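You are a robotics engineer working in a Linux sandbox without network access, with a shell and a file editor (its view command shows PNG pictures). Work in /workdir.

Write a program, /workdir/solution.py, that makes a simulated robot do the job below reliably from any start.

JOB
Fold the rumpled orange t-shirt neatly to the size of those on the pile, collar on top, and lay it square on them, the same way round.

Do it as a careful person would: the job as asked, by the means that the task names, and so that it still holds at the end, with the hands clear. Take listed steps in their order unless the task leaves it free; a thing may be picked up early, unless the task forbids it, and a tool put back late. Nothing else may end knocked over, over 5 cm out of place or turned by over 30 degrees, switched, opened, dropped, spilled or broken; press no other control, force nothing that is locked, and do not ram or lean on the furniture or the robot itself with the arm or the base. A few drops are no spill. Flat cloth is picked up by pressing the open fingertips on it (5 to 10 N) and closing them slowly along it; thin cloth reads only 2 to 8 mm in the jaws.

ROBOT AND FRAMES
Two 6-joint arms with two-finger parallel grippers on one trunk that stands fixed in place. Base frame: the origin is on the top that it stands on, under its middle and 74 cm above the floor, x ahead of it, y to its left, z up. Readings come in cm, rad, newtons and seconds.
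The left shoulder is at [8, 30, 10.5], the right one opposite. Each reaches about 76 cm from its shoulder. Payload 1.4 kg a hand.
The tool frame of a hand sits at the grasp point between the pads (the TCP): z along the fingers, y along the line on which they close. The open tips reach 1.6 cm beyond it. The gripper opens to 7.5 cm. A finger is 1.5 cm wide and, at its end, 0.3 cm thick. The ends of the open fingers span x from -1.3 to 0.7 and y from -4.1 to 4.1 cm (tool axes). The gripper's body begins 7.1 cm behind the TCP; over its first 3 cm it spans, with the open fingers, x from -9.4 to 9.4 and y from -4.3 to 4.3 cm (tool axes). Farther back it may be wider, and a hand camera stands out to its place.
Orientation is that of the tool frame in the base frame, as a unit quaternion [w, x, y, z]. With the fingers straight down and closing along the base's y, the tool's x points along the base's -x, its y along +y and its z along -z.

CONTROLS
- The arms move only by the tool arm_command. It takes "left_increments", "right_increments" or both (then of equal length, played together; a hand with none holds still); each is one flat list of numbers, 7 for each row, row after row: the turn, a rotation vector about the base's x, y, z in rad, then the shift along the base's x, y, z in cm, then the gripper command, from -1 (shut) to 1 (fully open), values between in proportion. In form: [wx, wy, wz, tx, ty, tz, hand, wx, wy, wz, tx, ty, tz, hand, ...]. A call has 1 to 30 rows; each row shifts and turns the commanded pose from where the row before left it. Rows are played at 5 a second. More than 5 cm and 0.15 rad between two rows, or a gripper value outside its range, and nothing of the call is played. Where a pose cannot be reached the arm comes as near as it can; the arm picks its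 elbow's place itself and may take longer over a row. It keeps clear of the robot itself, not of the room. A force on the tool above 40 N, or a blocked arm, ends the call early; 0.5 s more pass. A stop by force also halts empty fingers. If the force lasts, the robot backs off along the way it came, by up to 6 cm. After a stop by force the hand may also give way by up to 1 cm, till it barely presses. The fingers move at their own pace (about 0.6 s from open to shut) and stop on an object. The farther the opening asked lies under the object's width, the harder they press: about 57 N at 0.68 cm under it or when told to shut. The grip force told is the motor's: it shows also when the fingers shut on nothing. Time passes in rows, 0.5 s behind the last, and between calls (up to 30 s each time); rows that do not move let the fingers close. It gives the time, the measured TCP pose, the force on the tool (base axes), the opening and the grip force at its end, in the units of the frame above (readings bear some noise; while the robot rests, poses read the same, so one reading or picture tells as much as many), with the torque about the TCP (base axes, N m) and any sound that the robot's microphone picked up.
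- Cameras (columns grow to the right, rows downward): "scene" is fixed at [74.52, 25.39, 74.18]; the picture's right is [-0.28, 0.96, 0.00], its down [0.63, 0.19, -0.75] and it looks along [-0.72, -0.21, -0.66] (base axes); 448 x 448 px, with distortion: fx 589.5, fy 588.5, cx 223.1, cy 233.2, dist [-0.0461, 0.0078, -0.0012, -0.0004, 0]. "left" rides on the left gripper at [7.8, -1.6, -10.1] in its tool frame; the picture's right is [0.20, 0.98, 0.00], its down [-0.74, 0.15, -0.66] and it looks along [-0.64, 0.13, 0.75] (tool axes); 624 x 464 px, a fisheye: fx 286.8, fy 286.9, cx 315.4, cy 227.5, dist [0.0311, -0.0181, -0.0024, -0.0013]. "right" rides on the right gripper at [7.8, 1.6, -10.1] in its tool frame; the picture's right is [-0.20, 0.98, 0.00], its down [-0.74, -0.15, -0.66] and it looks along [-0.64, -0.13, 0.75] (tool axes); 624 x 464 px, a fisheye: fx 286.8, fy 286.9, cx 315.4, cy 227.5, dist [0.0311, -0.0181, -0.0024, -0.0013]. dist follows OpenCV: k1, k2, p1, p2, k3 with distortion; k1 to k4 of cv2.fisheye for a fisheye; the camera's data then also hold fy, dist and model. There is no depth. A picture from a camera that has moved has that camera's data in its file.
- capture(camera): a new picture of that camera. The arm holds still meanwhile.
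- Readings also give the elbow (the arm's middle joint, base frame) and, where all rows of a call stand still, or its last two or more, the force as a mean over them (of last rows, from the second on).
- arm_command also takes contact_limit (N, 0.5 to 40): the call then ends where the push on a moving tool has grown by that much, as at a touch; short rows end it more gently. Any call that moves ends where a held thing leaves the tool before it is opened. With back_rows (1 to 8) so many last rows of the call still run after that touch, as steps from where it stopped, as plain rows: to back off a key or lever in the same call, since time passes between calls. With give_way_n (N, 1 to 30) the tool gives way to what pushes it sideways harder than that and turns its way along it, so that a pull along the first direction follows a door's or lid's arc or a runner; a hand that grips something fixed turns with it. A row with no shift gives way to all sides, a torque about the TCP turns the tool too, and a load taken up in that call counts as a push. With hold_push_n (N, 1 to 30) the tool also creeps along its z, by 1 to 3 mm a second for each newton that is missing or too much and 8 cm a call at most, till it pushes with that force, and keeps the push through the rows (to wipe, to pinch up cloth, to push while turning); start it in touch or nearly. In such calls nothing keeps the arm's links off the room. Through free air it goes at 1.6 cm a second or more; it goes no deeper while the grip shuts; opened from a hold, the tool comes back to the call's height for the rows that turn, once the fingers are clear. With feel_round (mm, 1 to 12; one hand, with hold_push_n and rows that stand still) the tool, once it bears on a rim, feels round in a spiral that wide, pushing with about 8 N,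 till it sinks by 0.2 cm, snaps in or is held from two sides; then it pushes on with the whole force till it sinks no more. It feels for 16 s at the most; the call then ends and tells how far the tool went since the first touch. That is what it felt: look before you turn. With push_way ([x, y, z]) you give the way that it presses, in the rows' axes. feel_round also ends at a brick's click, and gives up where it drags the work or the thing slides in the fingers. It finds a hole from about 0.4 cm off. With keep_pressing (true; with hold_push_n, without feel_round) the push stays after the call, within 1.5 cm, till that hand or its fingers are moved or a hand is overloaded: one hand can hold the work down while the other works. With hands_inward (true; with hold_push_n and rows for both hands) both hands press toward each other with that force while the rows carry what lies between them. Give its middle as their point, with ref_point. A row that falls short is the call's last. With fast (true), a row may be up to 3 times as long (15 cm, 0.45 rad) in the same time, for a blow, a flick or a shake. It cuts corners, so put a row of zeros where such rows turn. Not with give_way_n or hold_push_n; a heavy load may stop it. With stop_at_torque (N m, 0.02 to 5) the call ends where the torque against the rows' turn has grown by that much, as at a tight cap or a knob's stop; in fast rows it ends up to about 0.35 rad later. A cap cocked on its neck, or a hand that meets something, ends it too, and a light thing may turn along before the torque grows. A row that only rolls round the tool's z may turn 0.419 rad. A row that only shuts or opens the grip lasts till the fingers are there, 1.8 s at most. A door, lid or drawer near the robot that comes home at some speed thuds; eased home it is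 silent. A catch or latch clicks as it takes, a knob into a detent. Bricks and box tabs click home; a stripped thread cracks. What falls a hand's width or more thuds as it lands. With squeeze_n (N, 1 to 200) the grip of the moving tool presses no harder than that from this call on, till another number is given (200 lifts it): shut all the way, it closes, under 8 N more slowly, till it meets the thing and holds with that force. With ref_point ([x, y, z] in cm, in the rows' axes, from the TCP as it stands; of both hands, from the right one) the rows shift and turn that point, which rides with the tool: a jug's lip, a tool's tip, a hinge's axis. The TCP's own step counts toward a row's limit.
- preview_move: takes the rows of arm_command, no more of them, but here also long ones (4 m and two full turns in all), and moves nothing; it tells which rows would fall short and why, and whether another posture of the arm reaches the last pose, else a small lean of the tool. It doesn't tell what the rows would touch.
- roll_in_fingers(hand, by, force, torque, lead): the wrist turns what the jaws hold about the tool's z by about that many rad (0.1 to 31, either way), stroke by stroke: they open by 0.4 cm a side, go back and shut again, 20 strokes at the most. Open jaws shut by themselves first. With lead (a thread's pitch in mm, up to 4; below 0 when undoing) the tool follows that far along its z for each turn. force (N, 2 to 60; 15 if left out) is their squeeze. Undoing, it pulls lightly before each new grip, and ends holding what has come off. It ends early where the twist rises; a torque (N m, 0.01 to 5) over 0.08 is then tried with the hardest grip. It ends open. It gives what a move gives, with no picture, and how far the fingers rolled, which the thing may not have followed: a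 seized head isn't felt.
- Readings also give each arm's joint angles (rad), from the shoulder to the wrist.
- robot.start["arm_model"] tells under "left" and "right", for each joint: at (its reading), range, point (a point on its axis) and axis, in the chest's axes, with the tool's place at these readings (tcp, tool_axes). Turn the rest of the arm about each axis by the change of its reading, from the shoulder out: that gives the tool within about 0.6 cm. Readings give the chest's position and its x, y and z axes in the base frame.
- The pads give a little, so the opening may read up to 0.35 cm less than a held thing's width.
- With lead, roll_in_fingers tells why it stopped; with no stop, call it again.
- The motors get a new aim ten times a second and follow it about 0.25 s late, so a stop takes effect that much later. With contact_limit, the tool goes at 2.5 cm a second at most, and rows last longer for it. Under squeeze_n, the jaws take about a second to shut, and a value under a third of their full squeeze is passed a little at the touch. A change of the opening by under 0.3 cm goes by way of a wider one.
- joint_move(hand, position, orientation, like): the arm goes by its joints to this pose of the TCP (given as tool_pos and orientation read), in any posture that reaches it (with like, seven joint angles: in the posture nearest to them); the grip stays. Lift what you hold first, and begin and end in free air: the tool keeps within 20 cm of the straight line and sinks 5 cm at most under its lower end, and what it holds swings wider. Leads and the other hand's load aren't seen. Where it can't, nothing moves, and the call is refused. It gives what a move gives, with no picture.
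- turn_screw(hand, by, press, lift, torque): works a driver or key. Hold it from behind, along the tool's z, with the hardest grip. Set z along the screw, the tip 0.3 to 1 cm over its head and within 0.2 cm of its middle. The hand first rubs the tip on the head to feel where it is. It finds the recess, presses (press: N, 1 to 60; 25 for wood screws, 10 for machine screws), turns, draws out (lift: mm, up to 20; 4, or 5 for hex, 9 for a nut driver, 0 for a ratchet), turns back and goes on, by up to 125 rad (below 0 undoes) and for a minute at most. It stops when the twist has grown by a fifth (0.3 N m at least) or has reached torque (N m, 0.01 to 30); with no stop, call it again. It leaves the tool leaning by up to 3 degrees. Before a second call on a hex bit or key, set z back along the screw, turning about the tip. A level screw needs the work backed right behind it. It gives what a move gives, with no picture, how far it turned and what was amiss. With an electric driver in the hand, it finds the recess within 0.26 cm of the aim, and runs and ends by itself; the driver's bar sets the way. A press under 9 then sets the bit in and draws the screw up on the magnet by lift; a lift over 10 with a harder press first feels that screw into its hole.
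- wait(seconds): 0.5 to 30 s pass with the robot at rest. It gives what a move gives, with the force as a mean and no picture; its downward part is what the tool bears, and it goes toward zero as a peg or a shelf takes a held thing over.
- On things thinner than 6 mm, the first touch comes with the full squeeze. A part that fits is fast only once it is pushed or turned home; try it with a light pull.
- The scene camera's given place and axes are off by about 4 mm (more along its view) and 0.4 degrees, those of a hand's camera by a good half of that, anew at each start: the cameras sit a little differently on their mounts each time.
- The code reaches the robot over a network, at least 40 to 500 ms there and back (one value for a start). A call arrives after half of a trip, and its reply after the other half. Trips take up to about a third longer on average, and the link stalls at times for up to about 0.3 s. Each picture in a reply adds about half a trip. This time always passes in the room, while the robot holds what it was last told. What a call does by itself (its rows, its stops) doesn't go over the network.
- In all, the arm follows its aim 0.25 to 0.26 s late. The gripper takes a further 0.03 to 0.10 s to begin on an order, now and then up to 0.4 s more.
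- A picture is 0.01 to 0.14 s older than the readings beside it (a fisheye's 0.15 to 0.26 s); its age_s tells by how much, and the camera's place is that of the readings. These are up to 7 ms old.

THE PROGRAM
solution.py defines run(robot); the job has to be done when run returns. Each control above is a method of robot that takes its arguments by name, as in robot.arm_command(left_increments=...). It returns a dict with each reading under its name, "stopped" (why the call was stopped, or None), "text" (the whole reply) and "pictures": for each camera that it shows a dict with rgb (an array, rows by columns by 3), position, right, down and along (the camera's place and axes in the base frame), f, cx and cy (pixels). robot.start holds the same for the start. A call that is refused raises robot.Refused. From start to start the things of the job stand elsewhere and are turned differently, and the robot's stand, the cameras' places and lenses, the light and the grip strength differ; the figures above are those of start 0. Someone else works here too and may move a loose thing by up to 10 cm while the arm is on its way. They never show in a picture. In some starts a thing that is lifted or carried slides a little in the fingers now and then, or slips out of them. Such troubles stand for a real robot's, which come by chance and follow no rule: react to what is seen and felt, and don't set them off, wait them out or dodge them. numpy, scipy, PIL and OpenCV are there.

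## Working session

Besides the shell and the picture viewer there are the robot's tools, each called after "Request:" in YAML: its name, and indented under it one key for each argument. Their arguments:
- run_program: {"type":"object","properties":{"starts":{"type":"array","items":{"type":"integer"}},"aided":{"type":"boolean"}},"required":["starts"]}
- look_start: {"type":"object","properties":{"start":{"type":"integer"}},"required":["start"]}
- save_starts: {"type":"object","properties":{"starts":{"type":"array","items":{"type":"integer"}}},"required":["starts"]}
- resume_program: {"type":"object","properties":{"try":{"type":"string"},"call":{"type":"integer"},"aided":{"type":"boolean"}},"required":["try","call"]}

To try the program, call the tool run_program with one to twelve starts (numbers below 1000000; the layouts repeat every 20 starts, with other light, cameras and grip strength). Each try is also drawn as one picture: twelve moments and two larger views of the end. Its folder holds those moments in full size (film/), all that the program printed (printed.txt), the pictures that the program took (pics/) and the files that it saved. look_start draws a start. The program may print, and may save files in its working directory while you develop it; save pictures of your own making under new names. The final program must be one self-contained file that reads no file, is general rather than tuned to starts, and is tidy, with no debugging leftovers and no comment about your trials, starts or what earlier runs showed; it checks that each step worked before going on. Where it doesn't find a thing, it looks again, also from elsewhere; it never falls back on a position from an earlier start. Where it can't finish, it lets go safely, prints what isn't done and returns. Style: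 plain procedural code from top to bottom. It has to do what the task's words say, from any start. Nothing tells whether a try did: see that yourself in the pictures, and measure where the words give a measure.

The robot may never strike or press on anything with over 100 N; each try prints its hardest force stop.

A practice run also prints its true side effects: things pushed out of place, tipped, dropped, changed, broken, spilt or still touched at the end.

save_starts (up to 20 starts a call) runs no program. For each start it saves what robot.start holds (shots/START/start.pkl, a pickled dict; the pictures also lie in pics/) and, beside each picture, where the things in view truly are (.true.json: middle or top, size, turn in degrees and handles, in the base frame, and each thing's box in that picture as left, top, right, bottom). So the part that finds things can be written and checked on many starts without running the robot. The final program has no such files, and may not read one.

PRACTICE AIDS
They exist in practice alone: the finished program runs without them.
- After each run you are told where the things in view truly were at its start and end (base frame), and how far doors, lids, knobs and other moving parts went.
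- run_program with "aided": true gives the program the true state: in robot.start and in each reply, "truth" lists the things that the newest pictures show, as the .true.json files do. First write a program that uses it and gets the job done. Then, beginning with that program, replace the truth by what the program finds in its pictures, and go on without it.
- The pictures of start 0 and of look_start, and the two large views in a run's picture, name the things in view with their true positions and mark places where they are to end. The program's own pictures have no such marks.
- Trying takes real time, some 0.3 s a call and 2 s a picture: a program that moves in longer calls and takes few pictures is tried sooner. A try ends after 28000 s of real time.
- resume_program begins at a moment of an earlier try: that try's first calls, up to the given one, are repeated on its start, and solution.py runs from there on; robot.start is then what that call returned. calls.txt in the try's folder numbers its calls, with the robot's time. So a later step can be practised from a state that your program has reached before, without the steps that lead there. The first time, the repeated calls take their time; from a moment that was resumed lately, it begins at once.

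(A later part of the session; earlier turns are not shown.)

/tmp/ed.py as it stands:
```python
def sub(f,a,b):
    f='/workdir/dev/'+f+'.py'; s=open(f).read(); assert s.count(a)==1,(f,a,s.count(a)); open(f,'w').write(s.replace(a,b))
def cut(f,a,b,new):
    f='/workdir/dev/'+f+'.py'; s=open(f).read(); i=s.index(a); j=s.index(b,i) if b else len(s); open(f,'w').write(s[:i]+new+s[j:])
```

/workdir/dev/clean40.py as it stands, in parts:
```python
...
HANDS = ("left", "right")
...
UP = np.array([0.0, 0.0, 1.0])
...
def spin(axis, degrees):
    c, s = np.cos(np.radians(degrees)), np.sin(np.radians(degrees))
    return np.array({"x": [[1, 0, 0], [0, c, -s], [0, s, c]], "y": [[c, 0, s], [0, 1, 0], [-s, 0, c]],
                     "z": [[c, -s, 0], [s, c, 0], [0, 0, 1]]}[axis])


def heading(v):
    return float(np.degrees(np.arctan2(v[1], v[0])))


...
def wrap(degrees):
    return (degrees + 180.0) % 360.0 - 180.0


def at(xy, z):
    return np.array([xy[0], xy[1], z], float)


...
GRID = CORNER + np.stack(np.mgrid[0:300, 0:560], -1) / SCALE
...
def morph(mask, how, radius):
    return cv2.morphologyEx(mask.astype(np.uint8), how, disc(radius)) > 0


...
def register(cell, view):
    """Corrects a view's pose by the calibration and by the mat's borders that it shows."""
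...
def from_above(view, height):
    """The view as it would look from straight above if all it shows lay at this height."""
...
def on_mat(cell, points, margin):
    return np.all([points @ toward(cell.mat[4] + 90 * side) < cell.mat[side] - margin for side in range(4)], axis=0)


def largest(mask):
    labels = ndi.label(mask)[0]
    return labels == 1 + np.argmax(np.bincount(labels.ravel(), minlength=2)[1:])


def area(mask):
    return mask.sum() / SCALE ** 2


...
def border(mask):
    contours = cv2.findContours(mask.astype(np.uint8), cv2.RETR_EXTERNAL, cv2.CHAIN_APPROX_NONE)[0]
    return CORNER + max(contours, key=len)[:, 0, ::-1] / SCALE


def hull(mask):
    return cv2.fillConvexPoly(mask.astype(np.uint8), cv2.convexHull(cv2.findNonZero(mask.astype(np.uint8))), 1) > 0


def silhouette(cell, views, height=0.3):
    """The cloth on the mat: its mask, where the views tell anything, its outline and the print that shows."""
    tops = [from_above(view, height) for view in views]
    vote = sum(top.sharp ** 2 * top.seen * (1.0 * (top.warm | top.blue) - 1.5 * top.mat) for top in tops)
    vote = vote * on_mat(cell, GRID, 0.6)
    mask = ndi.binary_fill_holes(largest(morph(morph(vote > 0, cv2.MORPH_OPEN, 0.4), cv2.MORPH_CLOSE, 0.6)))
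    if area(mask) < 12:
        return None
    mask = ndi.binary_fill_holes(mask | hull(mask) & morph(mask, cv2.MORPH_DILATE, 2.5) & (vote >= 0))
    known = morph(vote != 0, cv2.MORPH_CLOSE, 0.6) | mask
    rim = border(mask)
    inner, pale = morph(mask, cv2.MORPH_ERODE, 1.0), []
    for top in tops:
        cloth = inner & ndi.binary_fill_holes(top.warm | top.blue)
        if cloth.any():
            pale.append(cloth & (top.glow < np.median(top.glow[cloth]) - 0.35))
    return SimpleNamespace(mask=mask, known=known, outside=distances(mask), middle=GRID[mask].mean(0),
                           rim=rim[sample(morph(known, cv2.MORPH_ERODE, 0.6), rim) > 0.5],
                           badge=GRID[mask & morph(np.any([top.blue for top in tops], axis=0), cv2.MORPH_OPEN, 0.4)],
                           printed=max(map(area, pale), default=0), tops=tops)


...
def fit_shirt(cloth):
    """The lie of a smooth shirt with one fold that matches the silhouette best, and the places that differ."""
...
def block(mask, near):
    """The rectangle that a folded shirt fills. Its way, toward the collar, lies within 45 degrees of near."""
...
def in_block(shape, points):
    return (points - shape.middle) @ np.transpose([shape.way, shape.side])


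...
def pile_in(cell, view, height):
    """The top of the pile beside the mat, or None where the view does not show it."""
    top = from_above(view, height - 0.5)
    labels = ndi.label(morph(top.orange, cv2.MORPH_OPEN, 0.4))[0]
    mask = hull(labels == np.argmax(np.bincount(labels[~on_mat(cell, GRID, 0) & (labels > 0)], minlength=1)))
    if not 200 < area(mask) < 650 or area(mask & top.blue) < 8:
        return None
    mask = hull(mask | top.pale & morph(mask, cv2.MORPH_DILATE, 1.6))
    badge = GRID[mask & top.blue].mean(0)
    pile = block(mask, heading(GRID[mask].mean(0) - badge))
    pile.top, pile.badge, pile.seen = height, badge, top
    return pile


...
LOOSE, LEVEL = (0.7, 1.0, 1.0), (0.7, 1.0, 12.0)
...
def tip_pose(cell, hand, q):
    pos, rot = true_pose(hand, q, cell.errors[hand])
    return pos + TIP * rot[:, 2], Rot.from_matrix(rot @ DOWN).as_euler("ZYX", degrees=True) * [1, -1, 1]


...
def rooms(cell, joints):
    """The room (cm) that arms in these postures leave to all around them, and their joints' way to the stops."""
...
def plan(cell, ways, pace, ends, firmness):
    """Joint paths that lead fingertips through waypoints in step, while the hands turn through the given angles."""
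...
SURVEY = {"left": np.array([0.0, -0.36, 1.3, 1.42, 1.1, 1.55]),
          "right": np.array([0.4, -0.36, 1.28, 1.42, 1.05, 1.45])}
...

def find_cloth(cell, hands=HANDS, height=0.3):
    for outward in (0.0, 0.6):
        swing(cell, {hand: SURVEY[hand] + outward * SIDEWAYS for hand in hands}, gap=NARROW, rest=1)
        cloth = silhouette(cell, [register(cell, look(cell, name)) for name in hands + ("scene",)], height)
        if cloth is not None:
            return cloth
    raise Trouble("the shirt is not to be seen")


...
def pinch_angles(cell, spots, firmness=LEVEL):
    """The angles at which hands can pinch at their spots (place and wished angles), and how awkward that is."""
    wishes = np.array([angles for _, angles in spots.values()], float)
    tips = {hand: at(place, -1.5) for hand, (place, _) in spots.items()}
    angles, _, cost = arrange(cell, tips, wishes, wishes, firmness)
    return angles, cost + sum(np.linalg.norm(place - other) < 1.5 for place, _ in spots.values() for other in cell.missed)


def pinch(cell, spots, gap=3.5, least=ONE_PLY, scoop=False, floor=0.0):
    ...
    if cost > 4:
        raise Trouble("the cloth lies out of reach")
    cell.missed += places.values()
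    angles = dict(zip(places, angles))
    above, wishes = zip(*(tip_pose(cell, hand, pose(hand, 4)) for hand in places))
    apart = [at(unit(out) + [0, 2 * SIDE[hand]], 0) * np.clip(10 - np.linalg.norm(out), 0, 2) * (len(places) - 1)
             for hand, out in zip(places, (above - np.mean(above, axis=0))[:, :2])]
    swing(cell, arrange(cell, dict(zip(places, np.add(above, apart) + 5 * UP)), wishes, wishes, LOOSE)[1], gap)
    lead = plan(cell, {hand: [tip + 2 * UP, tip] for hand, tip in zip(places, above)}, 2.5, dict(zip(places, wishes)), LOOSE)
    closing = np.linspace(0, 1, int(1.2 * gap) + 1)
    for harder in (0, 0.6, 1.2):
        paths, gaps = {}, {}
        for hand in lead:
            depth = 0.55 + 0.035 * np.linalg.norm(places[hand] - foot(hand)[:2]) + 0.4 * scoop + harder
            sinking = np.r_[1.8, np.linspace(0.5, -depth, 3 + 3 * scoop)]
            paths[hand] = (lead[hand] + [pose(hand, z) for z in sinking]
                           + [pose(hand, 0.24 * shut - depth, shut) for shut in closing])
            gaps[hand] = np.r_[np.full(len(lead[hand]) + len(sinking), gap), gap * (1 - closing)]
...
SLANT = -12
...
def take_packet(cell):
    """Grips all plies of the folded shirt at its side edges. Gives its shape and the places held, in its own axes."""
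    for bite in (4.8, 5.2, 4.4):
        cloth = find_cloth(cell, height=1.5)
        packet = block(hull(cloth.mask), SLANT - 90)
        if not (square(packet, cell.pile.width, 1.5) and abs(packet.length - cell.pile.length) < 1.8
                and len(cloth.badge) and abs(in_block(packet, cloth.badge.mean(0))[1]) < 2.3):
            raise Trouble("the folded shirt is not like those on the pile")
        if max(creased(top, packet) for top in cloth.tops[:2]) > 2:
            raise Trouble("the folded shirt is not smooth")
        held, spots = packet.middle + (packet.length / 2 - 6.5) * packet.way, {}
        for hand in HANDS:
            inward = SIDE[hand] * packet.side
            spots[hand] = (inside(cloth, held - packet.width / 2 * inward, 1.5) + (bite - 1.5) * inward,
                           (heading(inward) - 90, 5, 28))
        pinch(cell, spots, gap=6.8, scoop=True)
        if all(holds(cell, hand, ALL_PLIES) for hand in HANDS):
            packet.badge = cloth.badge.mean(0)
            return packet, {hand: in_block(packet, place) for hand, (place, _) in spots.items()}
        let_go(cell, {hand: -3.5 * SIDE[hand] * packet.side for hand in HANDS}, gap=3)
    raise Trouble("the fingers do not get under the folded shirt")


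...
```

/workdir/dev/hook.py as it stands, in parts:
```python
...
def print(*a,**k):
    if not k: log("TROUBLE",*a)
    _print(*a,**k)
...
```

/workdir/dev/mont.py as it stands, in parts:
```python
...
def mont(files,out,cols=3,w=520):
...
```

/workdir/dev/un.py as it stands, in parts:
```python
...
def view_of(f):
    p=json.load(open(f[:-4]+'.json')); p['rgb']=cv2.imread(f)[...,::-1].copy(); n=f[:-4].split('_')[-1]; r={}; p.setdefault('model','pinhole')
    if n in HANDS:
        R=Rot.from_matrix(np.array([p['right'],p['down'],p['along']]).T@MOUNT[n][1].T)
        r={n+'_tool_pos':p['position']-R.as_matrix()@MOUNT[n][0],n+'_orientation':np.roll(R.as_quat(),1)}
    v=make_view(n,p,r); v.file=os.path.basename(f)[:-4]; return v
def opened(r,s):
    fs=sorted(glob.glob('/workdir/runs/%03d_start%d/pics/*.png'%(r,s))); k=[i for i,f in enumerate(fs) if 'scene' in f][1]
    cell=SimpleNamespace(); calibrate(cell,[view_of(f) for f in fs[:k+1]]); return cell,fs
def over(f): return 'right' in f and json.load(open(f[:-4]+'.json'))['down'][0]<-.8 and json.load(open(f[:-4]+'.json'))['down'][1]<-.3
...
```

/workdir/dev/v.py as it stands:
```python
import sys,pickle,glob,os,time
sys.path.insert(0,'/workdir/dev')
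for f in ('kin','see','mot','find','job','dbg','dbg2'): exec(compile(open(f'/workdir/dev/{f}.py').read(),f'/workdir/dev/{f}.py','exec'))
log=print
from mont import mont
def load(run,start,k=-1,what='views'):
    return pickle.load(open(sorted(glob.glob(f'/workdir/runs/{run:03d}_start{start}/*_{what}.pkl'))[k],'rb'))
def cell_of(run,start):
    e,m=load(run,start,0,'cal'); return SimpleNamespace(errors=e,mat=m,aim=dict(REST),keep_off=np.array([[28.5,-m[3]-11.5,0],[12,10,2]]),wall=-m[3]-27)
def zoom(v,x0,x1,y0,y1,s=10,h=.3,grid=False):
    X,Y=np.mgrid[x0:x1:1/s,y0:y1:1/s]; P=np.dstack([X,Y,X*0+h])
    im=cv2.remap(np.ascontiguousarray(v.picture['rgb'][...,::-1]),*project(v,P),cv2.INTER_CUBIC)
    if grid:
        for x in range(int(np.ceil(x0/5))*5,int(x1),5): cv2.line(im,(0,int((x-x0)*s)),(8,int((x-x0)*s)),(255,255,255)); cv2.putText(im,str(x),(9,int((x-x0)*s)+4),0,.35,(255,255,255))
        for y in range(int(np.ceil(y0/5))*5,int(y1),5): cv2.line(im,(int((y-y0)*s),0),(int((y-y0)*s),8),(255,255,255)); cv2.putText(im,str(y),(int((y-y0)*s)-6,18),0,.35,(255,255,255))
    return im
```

View /workdir/pics/t.png

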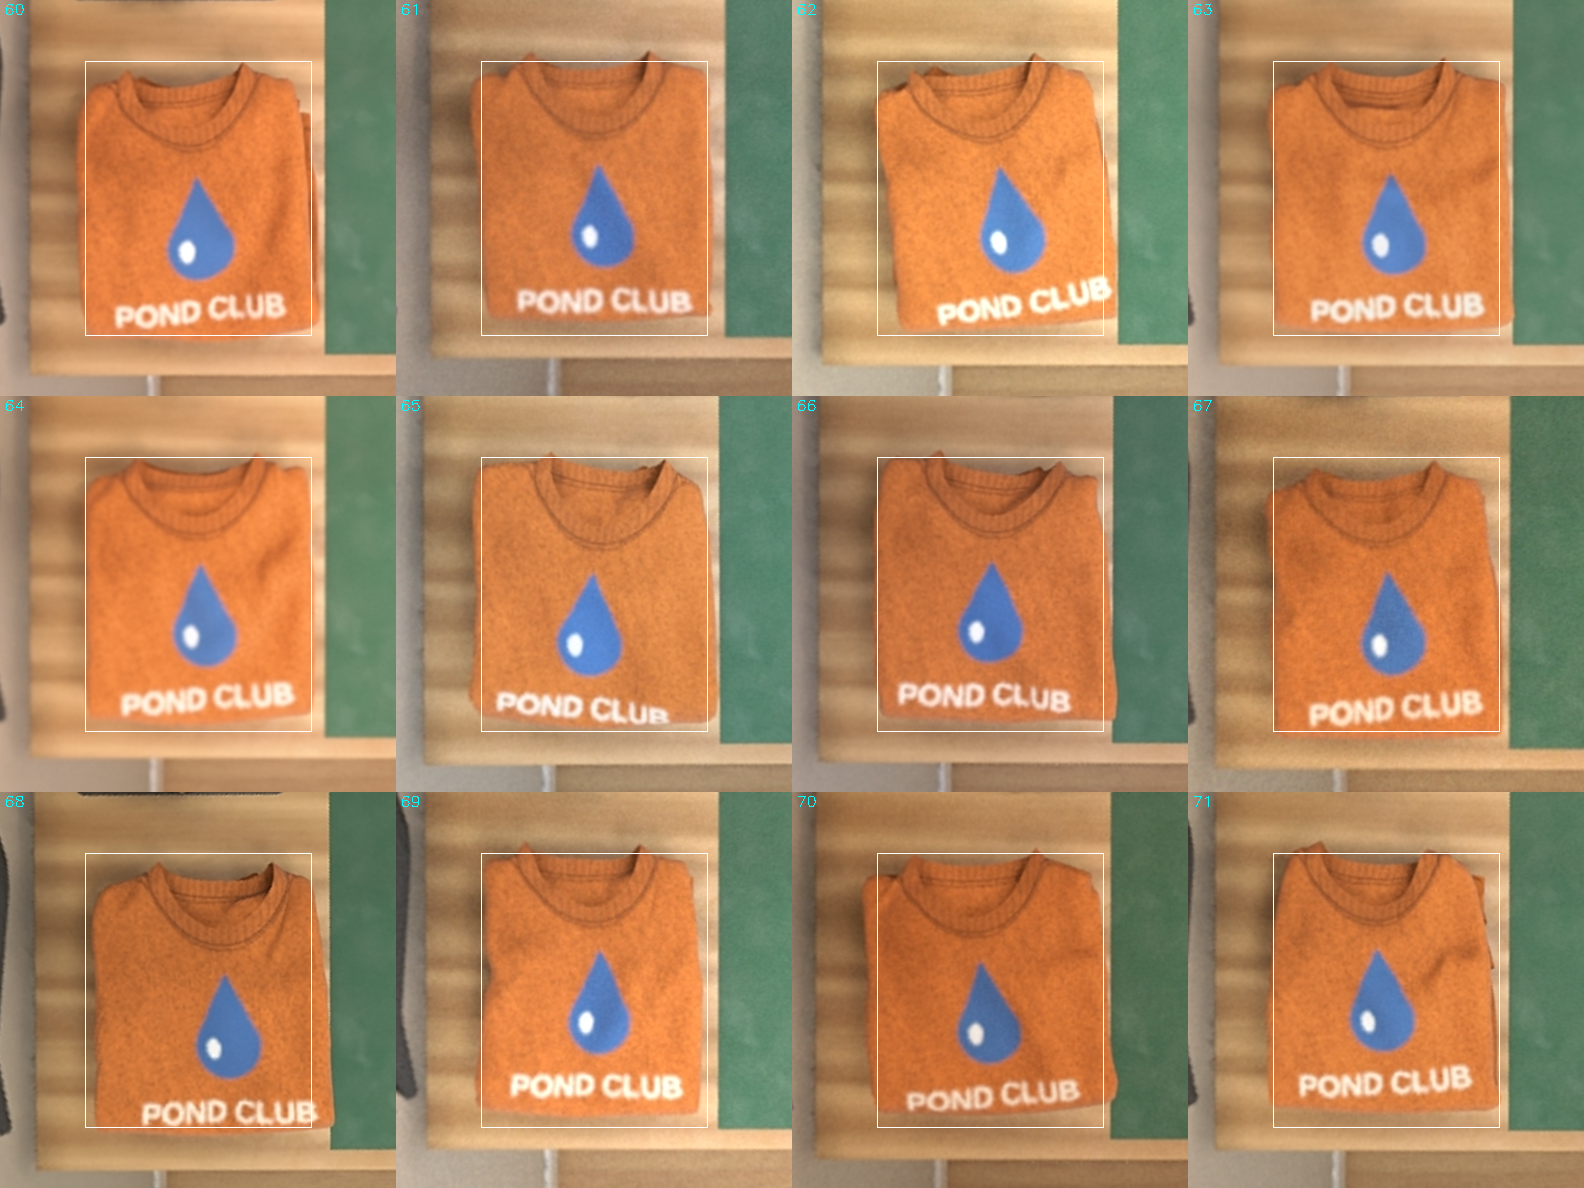

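```bash
cd /workdir; cat > /tmp/m.py <<'E'
__name__='x'
exec(open('/workdir/dev/un.py').read())
ims=[]
def size(v,h):
    top=from_above(v,h); m=ndi.binary_fill_holes(largest(morph(top.orange,cv2.MORPH_OPEN,.2))); p=block(hull(m),180); q=in_block(p,border(m)); return (q.max(0)-q.min(0)).round(1),round(p.width,1),border(m)
for s in range(60,72):
    cell,fs=opened(40,s); ov=[f for f in fs[15:] if over(f)]; vs=[register(cell,view_of(f)) for f in ov]
    a,b=size(vs[-2],3.0),size(vs[-1],5.7); y=-27.5+{2:-5,14:-5,15:-5,18:-5,5:-10,6:-10,10:-10}.get(s%20,0); o=(b[2]-[28.5,y])@spin('z',1)[:2,:2]
    print(s,[v.file for v in vs],'pile',*a[:2],'shirt',*b[:2],'edges',(np.r_[o.max(0),-o.min(0)]-[11.45,9.45]*2).round(1))
    if s in(63,69):
        for v in vs:
            top=from_above(v,3); im=top.rgb[...,::-1].copy(); im2=im.copy(); im2[top.orange]=(0,0,255); im2[top.blue]=(255,0,0); im=np.hstack([im[60:,:260],im2[60:,:260]]); cv2.putText(im,f'{s} {v.file} {np.round(v.mat_tone,2)}',(4,14),0,.5,(255,255,0)); ims.append(im)
mont(ims,'/workdir/pics/t.png',3,520)
E
python3 /tmp/m.py; grep "cap right" runs/039_start45/log.txt | tail -1 | cut -c1-420
```

```text
60 ['147_right', '165_right'] pile [21.2 18.4] 17.9 shirt [22.4 19.5] 19.3 edges [ 0.1  0.2 -0.6  0.4]
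61 ['210_right', '226_right'] pile [21.1 18. ] 17.9 shirt [21.4 19.5] 19.1 edges [-1.9  0.1  0.3  0.5]
62 ['245_right', '261_right'] pile [21.1 18.3] 17.9 shirt [21.  18.2] 18.2 edges [-1.   0.6 -0.  -0.1]
63 ['195_right', '314_right', '331_right'] pile [20.9 18.1] 17.9 shirt [21.5 19.4] 19.3 edges [-1.2  0.4 -0.2  0.1]
64 ['146_right', '163_right'] pile [21.1 18. ] 17.9 shirt [20.9 18.5] 18.5 edges [-1.7 -0.2 -0.2 -0.2]
65 ['114_right', '133_right'] pile [21.4 18.2] 17.9 shirt [21.4 20.1] 19.8 edges [-1.2  0.3 -0.1  0.8]
66 ['116_right', '134_right'] pile [21.3 18.2] 17.9 shirt [21.8 19.6] 19.2 edges [-1.1  0.5  0.1  0.1]
67 ['186_right', '211_right'] pile [21.1 18.3] 17.9 shirt [22.3 18.7] 18.5 edges [ 0.2 -0.2 -0.8  0.2]
68 ['194_right', '210_right'] pile [21.6 18.2] 17.9 shirt [21.7 19.3] 19.1 edges [-0.2  1.3 -1.1 -0.8]
69 ['145_right', '450_right', '465_right'] pile [21.1 18.2] 17.7 shirt [22.  18.1] 17.9 edges [-1.3 -0.7  0.5  0.2]
70 ['146_right', '162_right'] pile [21.3 18.3] 17.9 shirt [20.8 20. ] 19.8 edges [-1.9  0.5 -0.2  1. ]
71 ['170_right', '187_right'] pile [21.3 18.2] 17.7 shirt [21.6 18.8] 18.2 edges [-1.7 -0.5  0.6  0.4]
# 132 cap right {'centre': [29.0, -37.1, 5.6], 'corners': [[38.7, -44.6, 5.5], [36.4, -26.4, 6.4], [17.7, -29.8, 5.9], [19.7, -47.0, 5.6]], 'top_z': 8.3, 'own_corners': [[19.6, -40.8, 5.2], [21.0, -33.0, 5.0], [26.9, -42.4, 6.0], [29.4, -34.5, 5.5]], 'lies_open': 0.26, 'neck': [18.0, -38.1, 4.4]}
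```

View /workdir/pics/t.png

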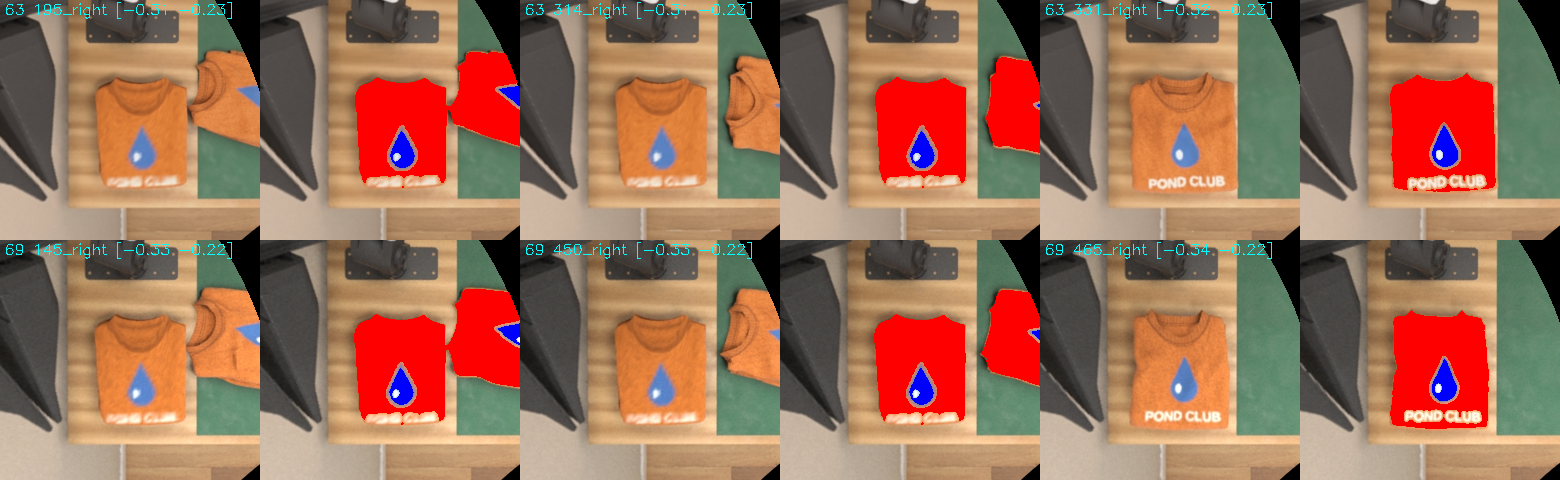

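```bash
cd /workdir; cat > /tmp/n.py <<'E'
import glob,re,ast,numpy as np
np.set_printoptions(precision=1,suppress=True)
for r in (31,39):
  for d in sorted(glob.glob('/workdir/runs/%03d_start*'%r)):
    L=open(d+'/log.txt').read().split('\n')
    for i,l in enumerate(L):
        if l.startswith('== take_packet'):
            b=[x for x in L[i:] if ' cap scene' in x]; a=[x for x in L[:i] if ' cap scene' in x][-1]
            if not b: continue
            ta,tb=(ast.literal_eval(x[x.index('{'):]) for x in (a,b[0]))
            mv=[np.array([x.split() for x in re.findall(r'tip \[([^]]*)\]',x)],float) for x in L[L.index(a):i] if x.count('tip')==2][:6]
            hem=lambda t:np.mean(t['own_corners'][:2],0)[1]
            print(d[-11:],'neck %.1f -> %.1f hem %.1f -> %.1f'%(ta['neck'][1],tb['neck'][1],hem(ta),hem(tb)),'pinch',mv[1][:,1],'draw',mv[2][:,1],'land',mv[3][:,1],mv[3][:,2],'open',mv[4][:,1],mv[4][:,2],'up',mv[5][:,1])
E
python3 /tmp/n.py; cat > /tmp/o.py <<'E'
__name__='x'
exec(open('/workdir/dev/un.py').read())
ims=[]
for s,n in((63,195),(69,145)):
    cell,fs=opened(40,s); k=[i for i,f in enumerate(fs) if '%03d_right'%n in f][0]
    for f in (fs[k-4],fs[k-3],fs[k-1],fs[k+2]):
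        v=register(cell,view_of(f)); im=zoom(v,5,45,-28,36,6,.8,True); cv2.putText(im,f'{s} {v.file}',(4,234),0,.5,(255,255,0)); ims.append(im)
mont(ims,'/workdir/pics/t.png',4,384)
E
python3 /tmp/o.py
```

```text
031_start21 neck 25.5 -> -13.5 hem -14.8 -> -11.4 pinch [23.2 26.2] draw [27.3 28.8] land [-9.6 -6. ] [2.4 2.5] open [-10.6  -7.3] [2.3 2.1] up [-13.8 -10.5]
031_start22 neck 26.3 -> -10.6 hem -13.9 -> -10.5 pinch [23.2 27.3] draw [27.3 29.6] land [-8.6 -5.8] [2.  2.4] open [-9.9 -7.2] [2.1 1.8] up [-13.2 -10.2]
031_start28 neck 27.0 -> -9.1 hem -12.6 -> -9.8 pinch [24.5 29.5] draw [28.5 31.7] land [-8.2 -3.9] [2.5 2.5] open [-9.  -5.1] [2.4 2. ] up [-12.3  -8.5]
031_start29 neck 27.2 -> -9.8 hem -13.4 -> -9.9 pinch [23.5 28.1] draw [27.7 30.5] land [-8.1 -4.3] [2.6 2.4] open [-9.1 -5.7] [2.3 1.8] up [-12.2  -8.7]
031_start35 neck 26.8 -> -8.3 hem -13.3 -> -10.5 pinch [24.5 28.6] draw [29.  30.7] land [-7.4 -4.6] [2.  2.3] open [-8.9 -6. ] [2.1 2. ] up [-11.8  -9.5]
031_start37 neck 26.7 -> -11.4 hem -13.4 -> -10.0 pinch [23.4 28.2] draw [27.7 30.4] land [-8.9 -6. ] [2.2 2.4] open [-10.   -7.3] [2.2 2. ] up [-13.1 -10.6]
031_start38 neck 26.2 -> -11.9 hem -13.4 -> -10.6 pinch [23.5 27.9] draw [27.7 30.1] land [-8.7 -5.4] [2.4 2.5] open [-10.   -6.5] [2.4 2.4] up [-12.9  -9.7]
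031_start39 neck 26.6 -> -11.7 hem -14.2 -> -10.3 pinch [24.4 28.7] draw [28.6 30.7] land [-8.7 -6. ] [2.  2.3] open [-9.8 -7.2] [2.2 1.8] up [-13.1 -10.1]
031_start40 neck 26.5 -> -13.4 hem -13.9 -> -10.8 pinch [25.6 28.1] draw [29.6 30.1] land [-9.9 -5.6] [2.5 2.5] open [-10.8  -7. ] [2.4 2. ] up [-13.9 -10.1]
031_start44 neck 27.5 -> -10.5 hem -12.7 -> -9.2 pinch [25.6 29. ] draw [29.7 30.9] land [-8.3 -4.8] [2.4 2.5] open [-9.4 -6.1] [2.1 1.9] up [-12.3  -9.1]
031_start46 neck 27.5 -> -10.6 hem -12.4 -> -9.6 pinch [24.7 29.1] draw [29.1 31.2] land [-8.1 -4.8] [2.1 2.3] open [-9.6 -5.7] [2.3 2.5] up [-12.6  -9.1]
031_start47 neck 25.7 -> -11.1 hem -14.1 -> -11.0 pinch [23.2 27.1] draw [27.5 29.5] land [-10.   -7.5] [2.5 2.1] open [-10.8  -8.7] [2.3 1.8] up [-14.  -11.9]
039_start41 neck 26.7 -> -12.2 hem -14.1 -> -10.5 pinch [24.  27.6] draw [28.  30.6] land [-8.4 -7.5] [2.3 2.5] open [-9.5 -8.8] [2.5 2.1] up [-12.7 -11.8]
039_start42 neck 26.0 -> -12.3 hem -12.8 -> -9.2 pinch [21.8 27.7] draw [25.9 30.4] land [-10.2  -8.2] [2.1 2.2] open [-11.1  -9.9] [2.2 1.6] up [-14.2 -12.9]
039_start43 neck 26.7 -> -11.6 hem -13.6 -> -11.2 pinch [22.2 28.5] draw [26.2 31.2] land [-8.5 -6.2] [2.3 2.8] open [-9.3 -7.8] [2.1 2.2] up [-12.4 -11.3]
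039_start45 neck 26.8 -> -12.5 hem -13.7 -> -10.4 pinch [23.3 28.2] draw [27.5 31. ] land [-8.3 -6.7] [2.4 2.9] open [-9.7 -7.8] [2.4 2.6] up [-12.7 -11.3]
039_start48 neck 26.2 -> -13.4 hem -14.8 -> -11.4 pinch [24.  28.3] draw [28.  31.4] land [-9.  -7.2] [2.1 2.8] open [-9.7 -8.5] [2.1 2.4] up [-12.7 -12.2]
039_start50 neck 27.9 -> -9.5 hem -11.8 -> -8.3 pinch [21.8 29.3] draw [25.8 32.6] land [-7.3 -5.1] [2.1 2.3] open [-8.5 -5.9] [2.2 2.4] up [-11.5  -9.2]
039_start51 neck 27.2 -> -10.3 hem -11.7 -> -8.0 pinch [25.4 29.2] draw [29.1 32.1] land [-8.9 -6.2] [2.5 2.2] open [-9.8 -7.5] [2.2 1.8] up [-13.  -10.4]
039_start52 neck 26.4 -> -12.2 hem -13.7 -> -10.4 pinch [23.2 27.9] draw [27.2 30.8] land [-9.  -6.7] [2.  2.1] open [-10.2  -8.4] [2.1 1.6] up [-13.4 -11.7]
039_start52 neck 26.1 -> -13.7 hem -13.6 -> -10.8 pinch [22.5 27.6] draw [26.6 30.6] land [-9.2 -7.1] [2.4 1.9] open [-10.   -8.2] [2.2 1.6] up [-13.3 -11.9]
039_start53 neck 26.4 -> -12.1 hem -14.2 -> -10.6 pinch [23.3 27.3] draw [27.4 30.7] land [-9.2 -7.2] [2.4 2.5] open [-10.3  -8.5] [2.3 2.1] up [-13.3 -11.6]
039_start53 neck 27.3 -> -10.4 hem -13.2 -> -9.8 pinch [23.6 28.6] draw [27.7 31.7] land [-8.2 -5.7] [2.7 2.4] open [-9.2 -6.8] [2.5 2. ] up [-12.1  -9.9]
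039_start56 neck 26.9 -> -16.6 hem -12.6 -> -14.7 pinch [24.1 29.1] draw [28.  32.2] land [-8.4 -6.7] [2.1 2.7] open [-9.  -8.1] [2.2 2.4] up [-12.5 -12.1]
039_start56 neck 28.6 -> -9.3 hem -11.8 -> -8.6 pinch [22.8 30.6] draw [26.8 33.3] land [-6.3 -4.1] [2.3 2.3] open [-6.9 -5.7] [1.8 1.8] up [-10.1  -8.7]
039_start58 neck 26.7 -> -11.9 hem -13.6 -> -10.7 pinch [22.8 28.2] draw [26.5 30.9] land [-8.8 -7.3] [2.3 2.3] open [-9.9 -8.4] [2.6 1.8] up [-13.  -11.4]
039_start58 neck 26.1 -> -12.3 hem -13.5 -> -9.9 pinch [22.3 27.3] draw [25.9 29.9] land [-9.9 -7. ] [2.7 2.4] open [-11.2  -8.3] [2.9 2. ] up [-14.  -11.2]
```

View /workdir/pics/t.png

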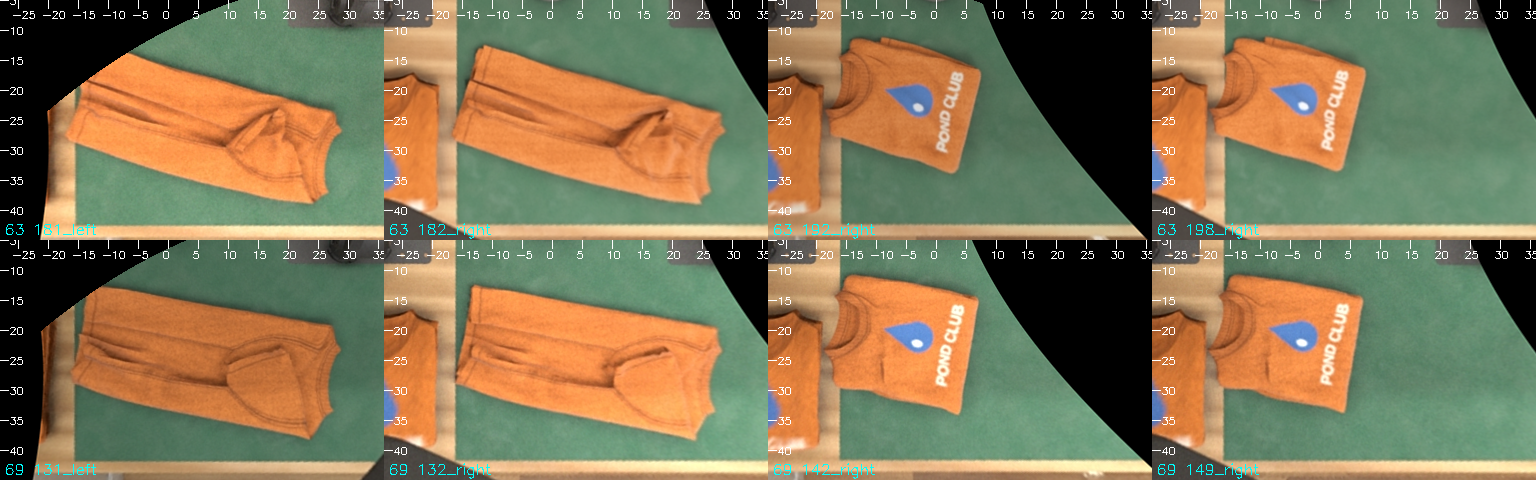

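```bash
cd /workdir; cp dev/find.py dev/find40.py; cp dev/job.py dev/job40.py; cat > /tmp/e42.py <<'E'
exec(open('/tmp/ed.py').read())
sub('find','''def largest(mask):
    labels = ndi.label(mask)[0]
    return labels == 1 + np.argmax(np.bincount(labels.ravel(), minlength=2)[1:])
''','''def largest(mask, within=True):
    """The connected part of a mask that has the most area within a region."""
    labels = ndi.label(mask)[0]
    return labels == 1 + np.argmax(np.bincount(labels[mask & within], minlength=2)[1:])
''')
sub('find','''    """The top of the pile beside the mat, or None where the view does not show it."""
    top = from_above(view, height - 0.5)
    labels = ndi.label(morph(top.orange, cv2.MORPH_OPEN, 0.4))[0]
    mask = hull(labels == np.argmax(np.bincount(labels[~on_mat(cell, GRID, 0) & (labels > 0)], minlength=1)))
''','''    """The top of the pile, without a shirt that touches it from the mat, or None where the view does not show it."""
    top, beside = from_above(view, height - 0.5), ~on_mat(cell, GRID, 0)
    cloth = morph(top.orange, cv2.MORPH_OPEN, 0.4)
    bodies = morph(ndi.binary_fill_holes(largest(cloth, beside)), cv2.MORPH_OPEN, 3)
    own = largest(bodies, beside)
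    if area(bodies & ~own) > 100:
        cloth &= own | ~morph(bodies & ~own, cv2.MORPH_DILATE, 3)
    mask = hull(largest(cloth, beside))
''')
sub('find','''    vote = vote * on_mat(cell, GRID, 0.6)
''','''    clear = (abs(GRID - cell.keep_off[0, :2]) > cell.keep_off[1, :2] + 0.7).any(2) & on_mat(cell, GRID + [0, 3], 0.6)
    vote = np.where(on_mat(cell, GRID, 0.6), vote, clear & np.any([top.orange for top in tops], axis=0) & overhang)
''')
sub('find','''def silhouette(cell, views, height=0.3):''','''def silhouette(cell, views, height=0.3, overhang=True):''')
E
python3 /tmp/e42.py; cat > /tmp/p.py <<'E'
__name__='x'
exec(open('/workdir/dev/un.py').read())
import importlib.util
sp=importlib.util.spec_from_file_location('O','/workdir/dev/clean40.py'); O=importlib.util.module_from_spec(sp); sp.loader.exec_module(O)
D=lambda p:None if p is None else np.r_[p.middle,wrap(heading(p.way)-180),p.length,p.width].round(1)
r=int(sys.argv[1])
for d in sorted(glob.glob('/workdir/runs/%03d_start*'%r)):
    s=int(d.split('start')[1]); cell,fs=opened(r,s); k=[i for i,f in enumerate(fs) if 'scene' in f][1]; n=0
    for i in range(k+1,len(fs)):
        if 'right' in fs[i] and (i+1==len(fs) or 'scene' not in fs[i+1]):
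            v=register(cell,view_of(fs[i])); h=6.5 if over(fs[i]) and 'scene' in fs[i-1] else 3.3; a,b=O.pile_in(cell,v,h),pile_in(cell,v,h); n+=1
            if a is None or b is None or (D(a)!=D(b)).any(): print(s,v.file,D(a),D(b))
            if b is not None and not over(fs[i]): cell.keep_off=np.array([at(b.middle,0),[b.length/2+1,b.width/2+.5,1.8]]); W=b.width
        if 'scene' in fs[i] and 'left' in fs[i-2]:
            kind='pk' if over(fs[i-3]) else 'strip' if i+2<len(fs) and over(fs[i+2]) else None
            if not kind: continue
            vs=[register(cell,view_of(f)) for f in fs[i-2:i+1]]; h=1.5 if kind=='pk' else .5; cs=O.silhouette(cell,vs,h),silhouette(cell,vs,h)
            if cs[0] is None or cs[1] is None: print(s,vs[2].file,kind,[c and area(c.mask) for c in cs]); continue
            bs=[block(hull(c.mask),SLANT-90) if kind=='pk' else block(c.mask,SLANT+90) for c in cs]; m=[np.round([b.length,b.width,b.jut],1) for b in bs]
            if abs(m[0]-m[1]).max()>.15: print(s,vs[2].file,kind,*m)
E
for r in 40 39 31; do python3 /tmp/p.py $r > /tmp/p$r.txt 2>&1 & done; wait; cat /tmp/p40.txt /tmp/p39.txt /tmp/p31.txt
```

```text
60 135_scene strip [42.8 18.1  1. ] [43.  18.1  1. ]
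61 198_scene strip [42.7 18.3  0.9] [43.2 18.3  0.9]
63 183_scene strip [42.8 17.3  1.1] [43.2 17.3  1.1]
63 195_right None [ 28.7 -27.    0.1  21.9  19.6]
63 199_scene pk [22.1 18.5  1.1] [22.7 18.5  0.7]
64 133_scene strip [42.6 18.2  0.9] [42.9 18.2  0.9]
67 174_scene strip [42.5 17.8  0.8] [42.6 17.9  1. ]
68 182_scene strip [42.8 18.7  1. ] [43.3 18.7  1. ]
69 145_right None [ 27.7 -27.2   2.2  21.4  19.3]
69 150_scene pk [21.8 19.9  0.9] [23.  19.9  0.5]
71 174_scene pk [22.3 19.4  1. ] [22.6 19.4  0.7]
41 150_scene strip [42.7 18.2  1. ] [43.1 18.2  1. ]
42 327_scene pk [None, None]
48 235_scene strip [42.5 18.2  1.1] [43.1 18.2  1.1]
52 247_scene strip [42.3 18.1  0.8] [43.  18.   1.3]
52 369_scene strip [42.2 18.1  1. ] [43.  18.1  1. ]
53 150_scene strip [42.5 18.8  0.9] [42.8 18.8  0.9]
53 184_scene pk [None, None]
56 243_scene strip [41.9 17.7  1. ] [42.1 17.7  1. ]
56 259_scene pk [19.1 18.6  1. ] [21.  18.5  0.9]
58 201_scene pk [None, None]
21 153_scene strip [42. 18.  1.] [42.8 18.   1.1]
28 188_scene strip [42.9 17.4  1.1] [43.1 17.4  1.1]
29 132_scene strip [42.7 18.4  0.9] [42.9 18.4  0.9]
37 225_scene strip [42.6 19.   0.8] [42.9 19.   0.8]
39 258_scene strip [42.6 18.5  0.9] [43.1 18.5  0.9]
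40 132_scene strip [42.8 16.4  1.2] [43.  16.4  1.2]
44 134_scene strip [42.6 17.5  0.9] [42.7 17.5  1.1]
44 168_scene pk [None, None]
47 135_scene strip [42.  18.1  0.8] [43.4 18.1  1.1]
```

```bash
cd /workdir; cat > /tmp/e43.py <<'E'
exec(open('/tmp/ed.py').read())
cut('find','    clear = (abs(GRID','    mask = ndi.binary_fill_holes(largest(morph(morph','''    near = on_mat(cell, GRID, 0.6 - overhang) & (abs(GRID - cell.keep_off[0, :2]) > cell.keep_off[1, :2] + 0.7).any(2)
    vote = np.where(on_mat(cell, GRID, 0.6), vote, near & np.any([top.orange for top in tops], axis=0))
''')
sub('find','overhang=True','overhang=0')
sub('job','def find_cloth(cell, hands=HANDS, height=0.3):','def find_cloth(cell, hands=HANDS, height=0.3, overhang=0):')
sub('job','''for name in hands + ("scene",)], height)''','''for name in hands + ("scene",)], height, overhang)''')
sub('job','find_cloth(cell, height=1.5)','find_cloth(cell, height=1.5, overhang=3)')
sub('job','''    return angles, cost + sum(np.linalg.norm(place - other) < 1.5 for place, _ in spots.values() for other in cell.missed)
''','''    tried = sum(np.linalg.norm(place - other) < 1.5 for place, _ in spots.values() for other in cell.missed)
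    return angles, cost + tried
''')
sub('job','''    lead = plan(cell, {hand: [tip + 2 * UP, tip] for hand, tip in zip(places, above)}, 2.5, dict(zip(places, wishes)), LOOSE)
''','''    descents = {hand: [tip + 2 * UP, tip] for hand, tip in zip(places, above)}
    lead = plan(cell, descents, 2.5, dict(zip(places, wishes)), LOOSE)
''')
E
python3 /tmp/e43.py; cat > /tmp/q.py <<'E'
__name__='x'
exec(open('/workdir/dev/un.py').read())
def play(cell,paths,gaps=None,rest=0):
    n=max(map(len,paths.values())); Q=[{h:p[min(i,len(p)-1)] for h,p in paths.items()} for i in range(n)]
    for h,p in paths.items(): cell.aim[h]=p[-1]
    print('  room %.1f'%min(rooms(cell,q).min() for q in Q),[(tip_pose(cell,h,cell.aim[h])[0].round(1).tolist(),tip_pose(cell,h,cell.aim[h])[1].round().tolist()) for h in paths])
def holds(*a): return True
for r,s,n in((40,63,199),(40,69,150),(39,56,259)):
    cell,fs=opened(r,s); i=[i for i,f in enumerate(fs) if '%03d_scene'%n in f][0]; vs=[register(cell,view_of(f)) for f in fs[i-4:i+1]]
    cell.pile=p=pile_in(cell,vs[0],3.3); cell.keep_off=np.array([at(p.middle,0),[p.length/2+1,p.width/2+.5,1.8]]); cell.wall=-43; cell.missed=[]; cell.aim=dict(SURVEY); cell.gap=dict.fromkeys(HANDS,0)
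    print(s,p.middle,p.length,p.width,heading(p.way)); find_cloth=lambda cell,**k:silhouette(cell,vs[2:],**k)
    try: take_packet(cell)
    except Trouble as e: print(e)
cell,fs=opened(40,69); cell.keep_off=np.zeros((2,3)); ims=[]
for i,f in enumerate(fs):
    if 'scene' in f and 'left' in fs[i-2] and 150<int(os.path.basename(f)[:3])<440:
        vs=[register(cell,view_of(f)) for f in fs[i-2:i+1]]; c=silhouette(cell,vs); b=fit_shirt(c)[1] if area(c.mask)>780 else -1
        im=zoom(vs[0],5,47,-20,40,5,.3); im[:,:125]=zoom(vs[1],5,47,-20,40,5,.3)[:,:125]; cv2.putText(im,f'{vs[2].file[:3]} A{area(c.mask):.0f} b{b:.0f}',(4,14),0,.5,(255,255,0)); ims.append(im)
mont(ims,'/workdir/pics/t.png',5,300)
E
python3 /tmp/q.py
```

```text
63 [ 28.24 -27.66] 22.381081247937757 18.69193187125855 -177.67114062072645
  room 1.4 [([10.6, -3.2, 9.4], [-106.0, 5.0, 7.0]), ([29.4, -17.0, 9.4], [74.0, 5.0, 7.0])]
  room 1.9 [([15.8, -8.7, -2.1], [-106.0, 5.0, 28.0]), ([24.2, -11.5, -1.6], [74.0, 5.0, 28.0])]
69 [ 27.5 -28. ] 22.291593189918625 18.333409093492254 -179.99589596970523
  room 1.4 [([10.6, -4.8, 9.4], [-111.0, 6.0, 7.0]), ([30.1, -16.8, 9.4], [80.0, 5.0, 7.0])]
  room 0.5 [([15.6, -10.2, -2.2], [-111.0, 6.0, 28.0]), ([25.0, -12.0, -1.6], [80.0, 5.0, 28.0])]
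56 [ 28.48 -27.55] 22.45379507371194 18.975381147830053 -176.82008485837017
  room 1.4 [([13.2, -4.7, 9.4], [-108.0, 7.0, 7.0]), ([31.9, -16.1, 9.4], [79.0, 5.0, 7.0])]
  room 1.5 [([18.5, -10.1, -2.2], [-108.0, 7.0, 28.0]), ([26.5, -11.1, -1.7], [79.0, 5.0, 28.0])]
```

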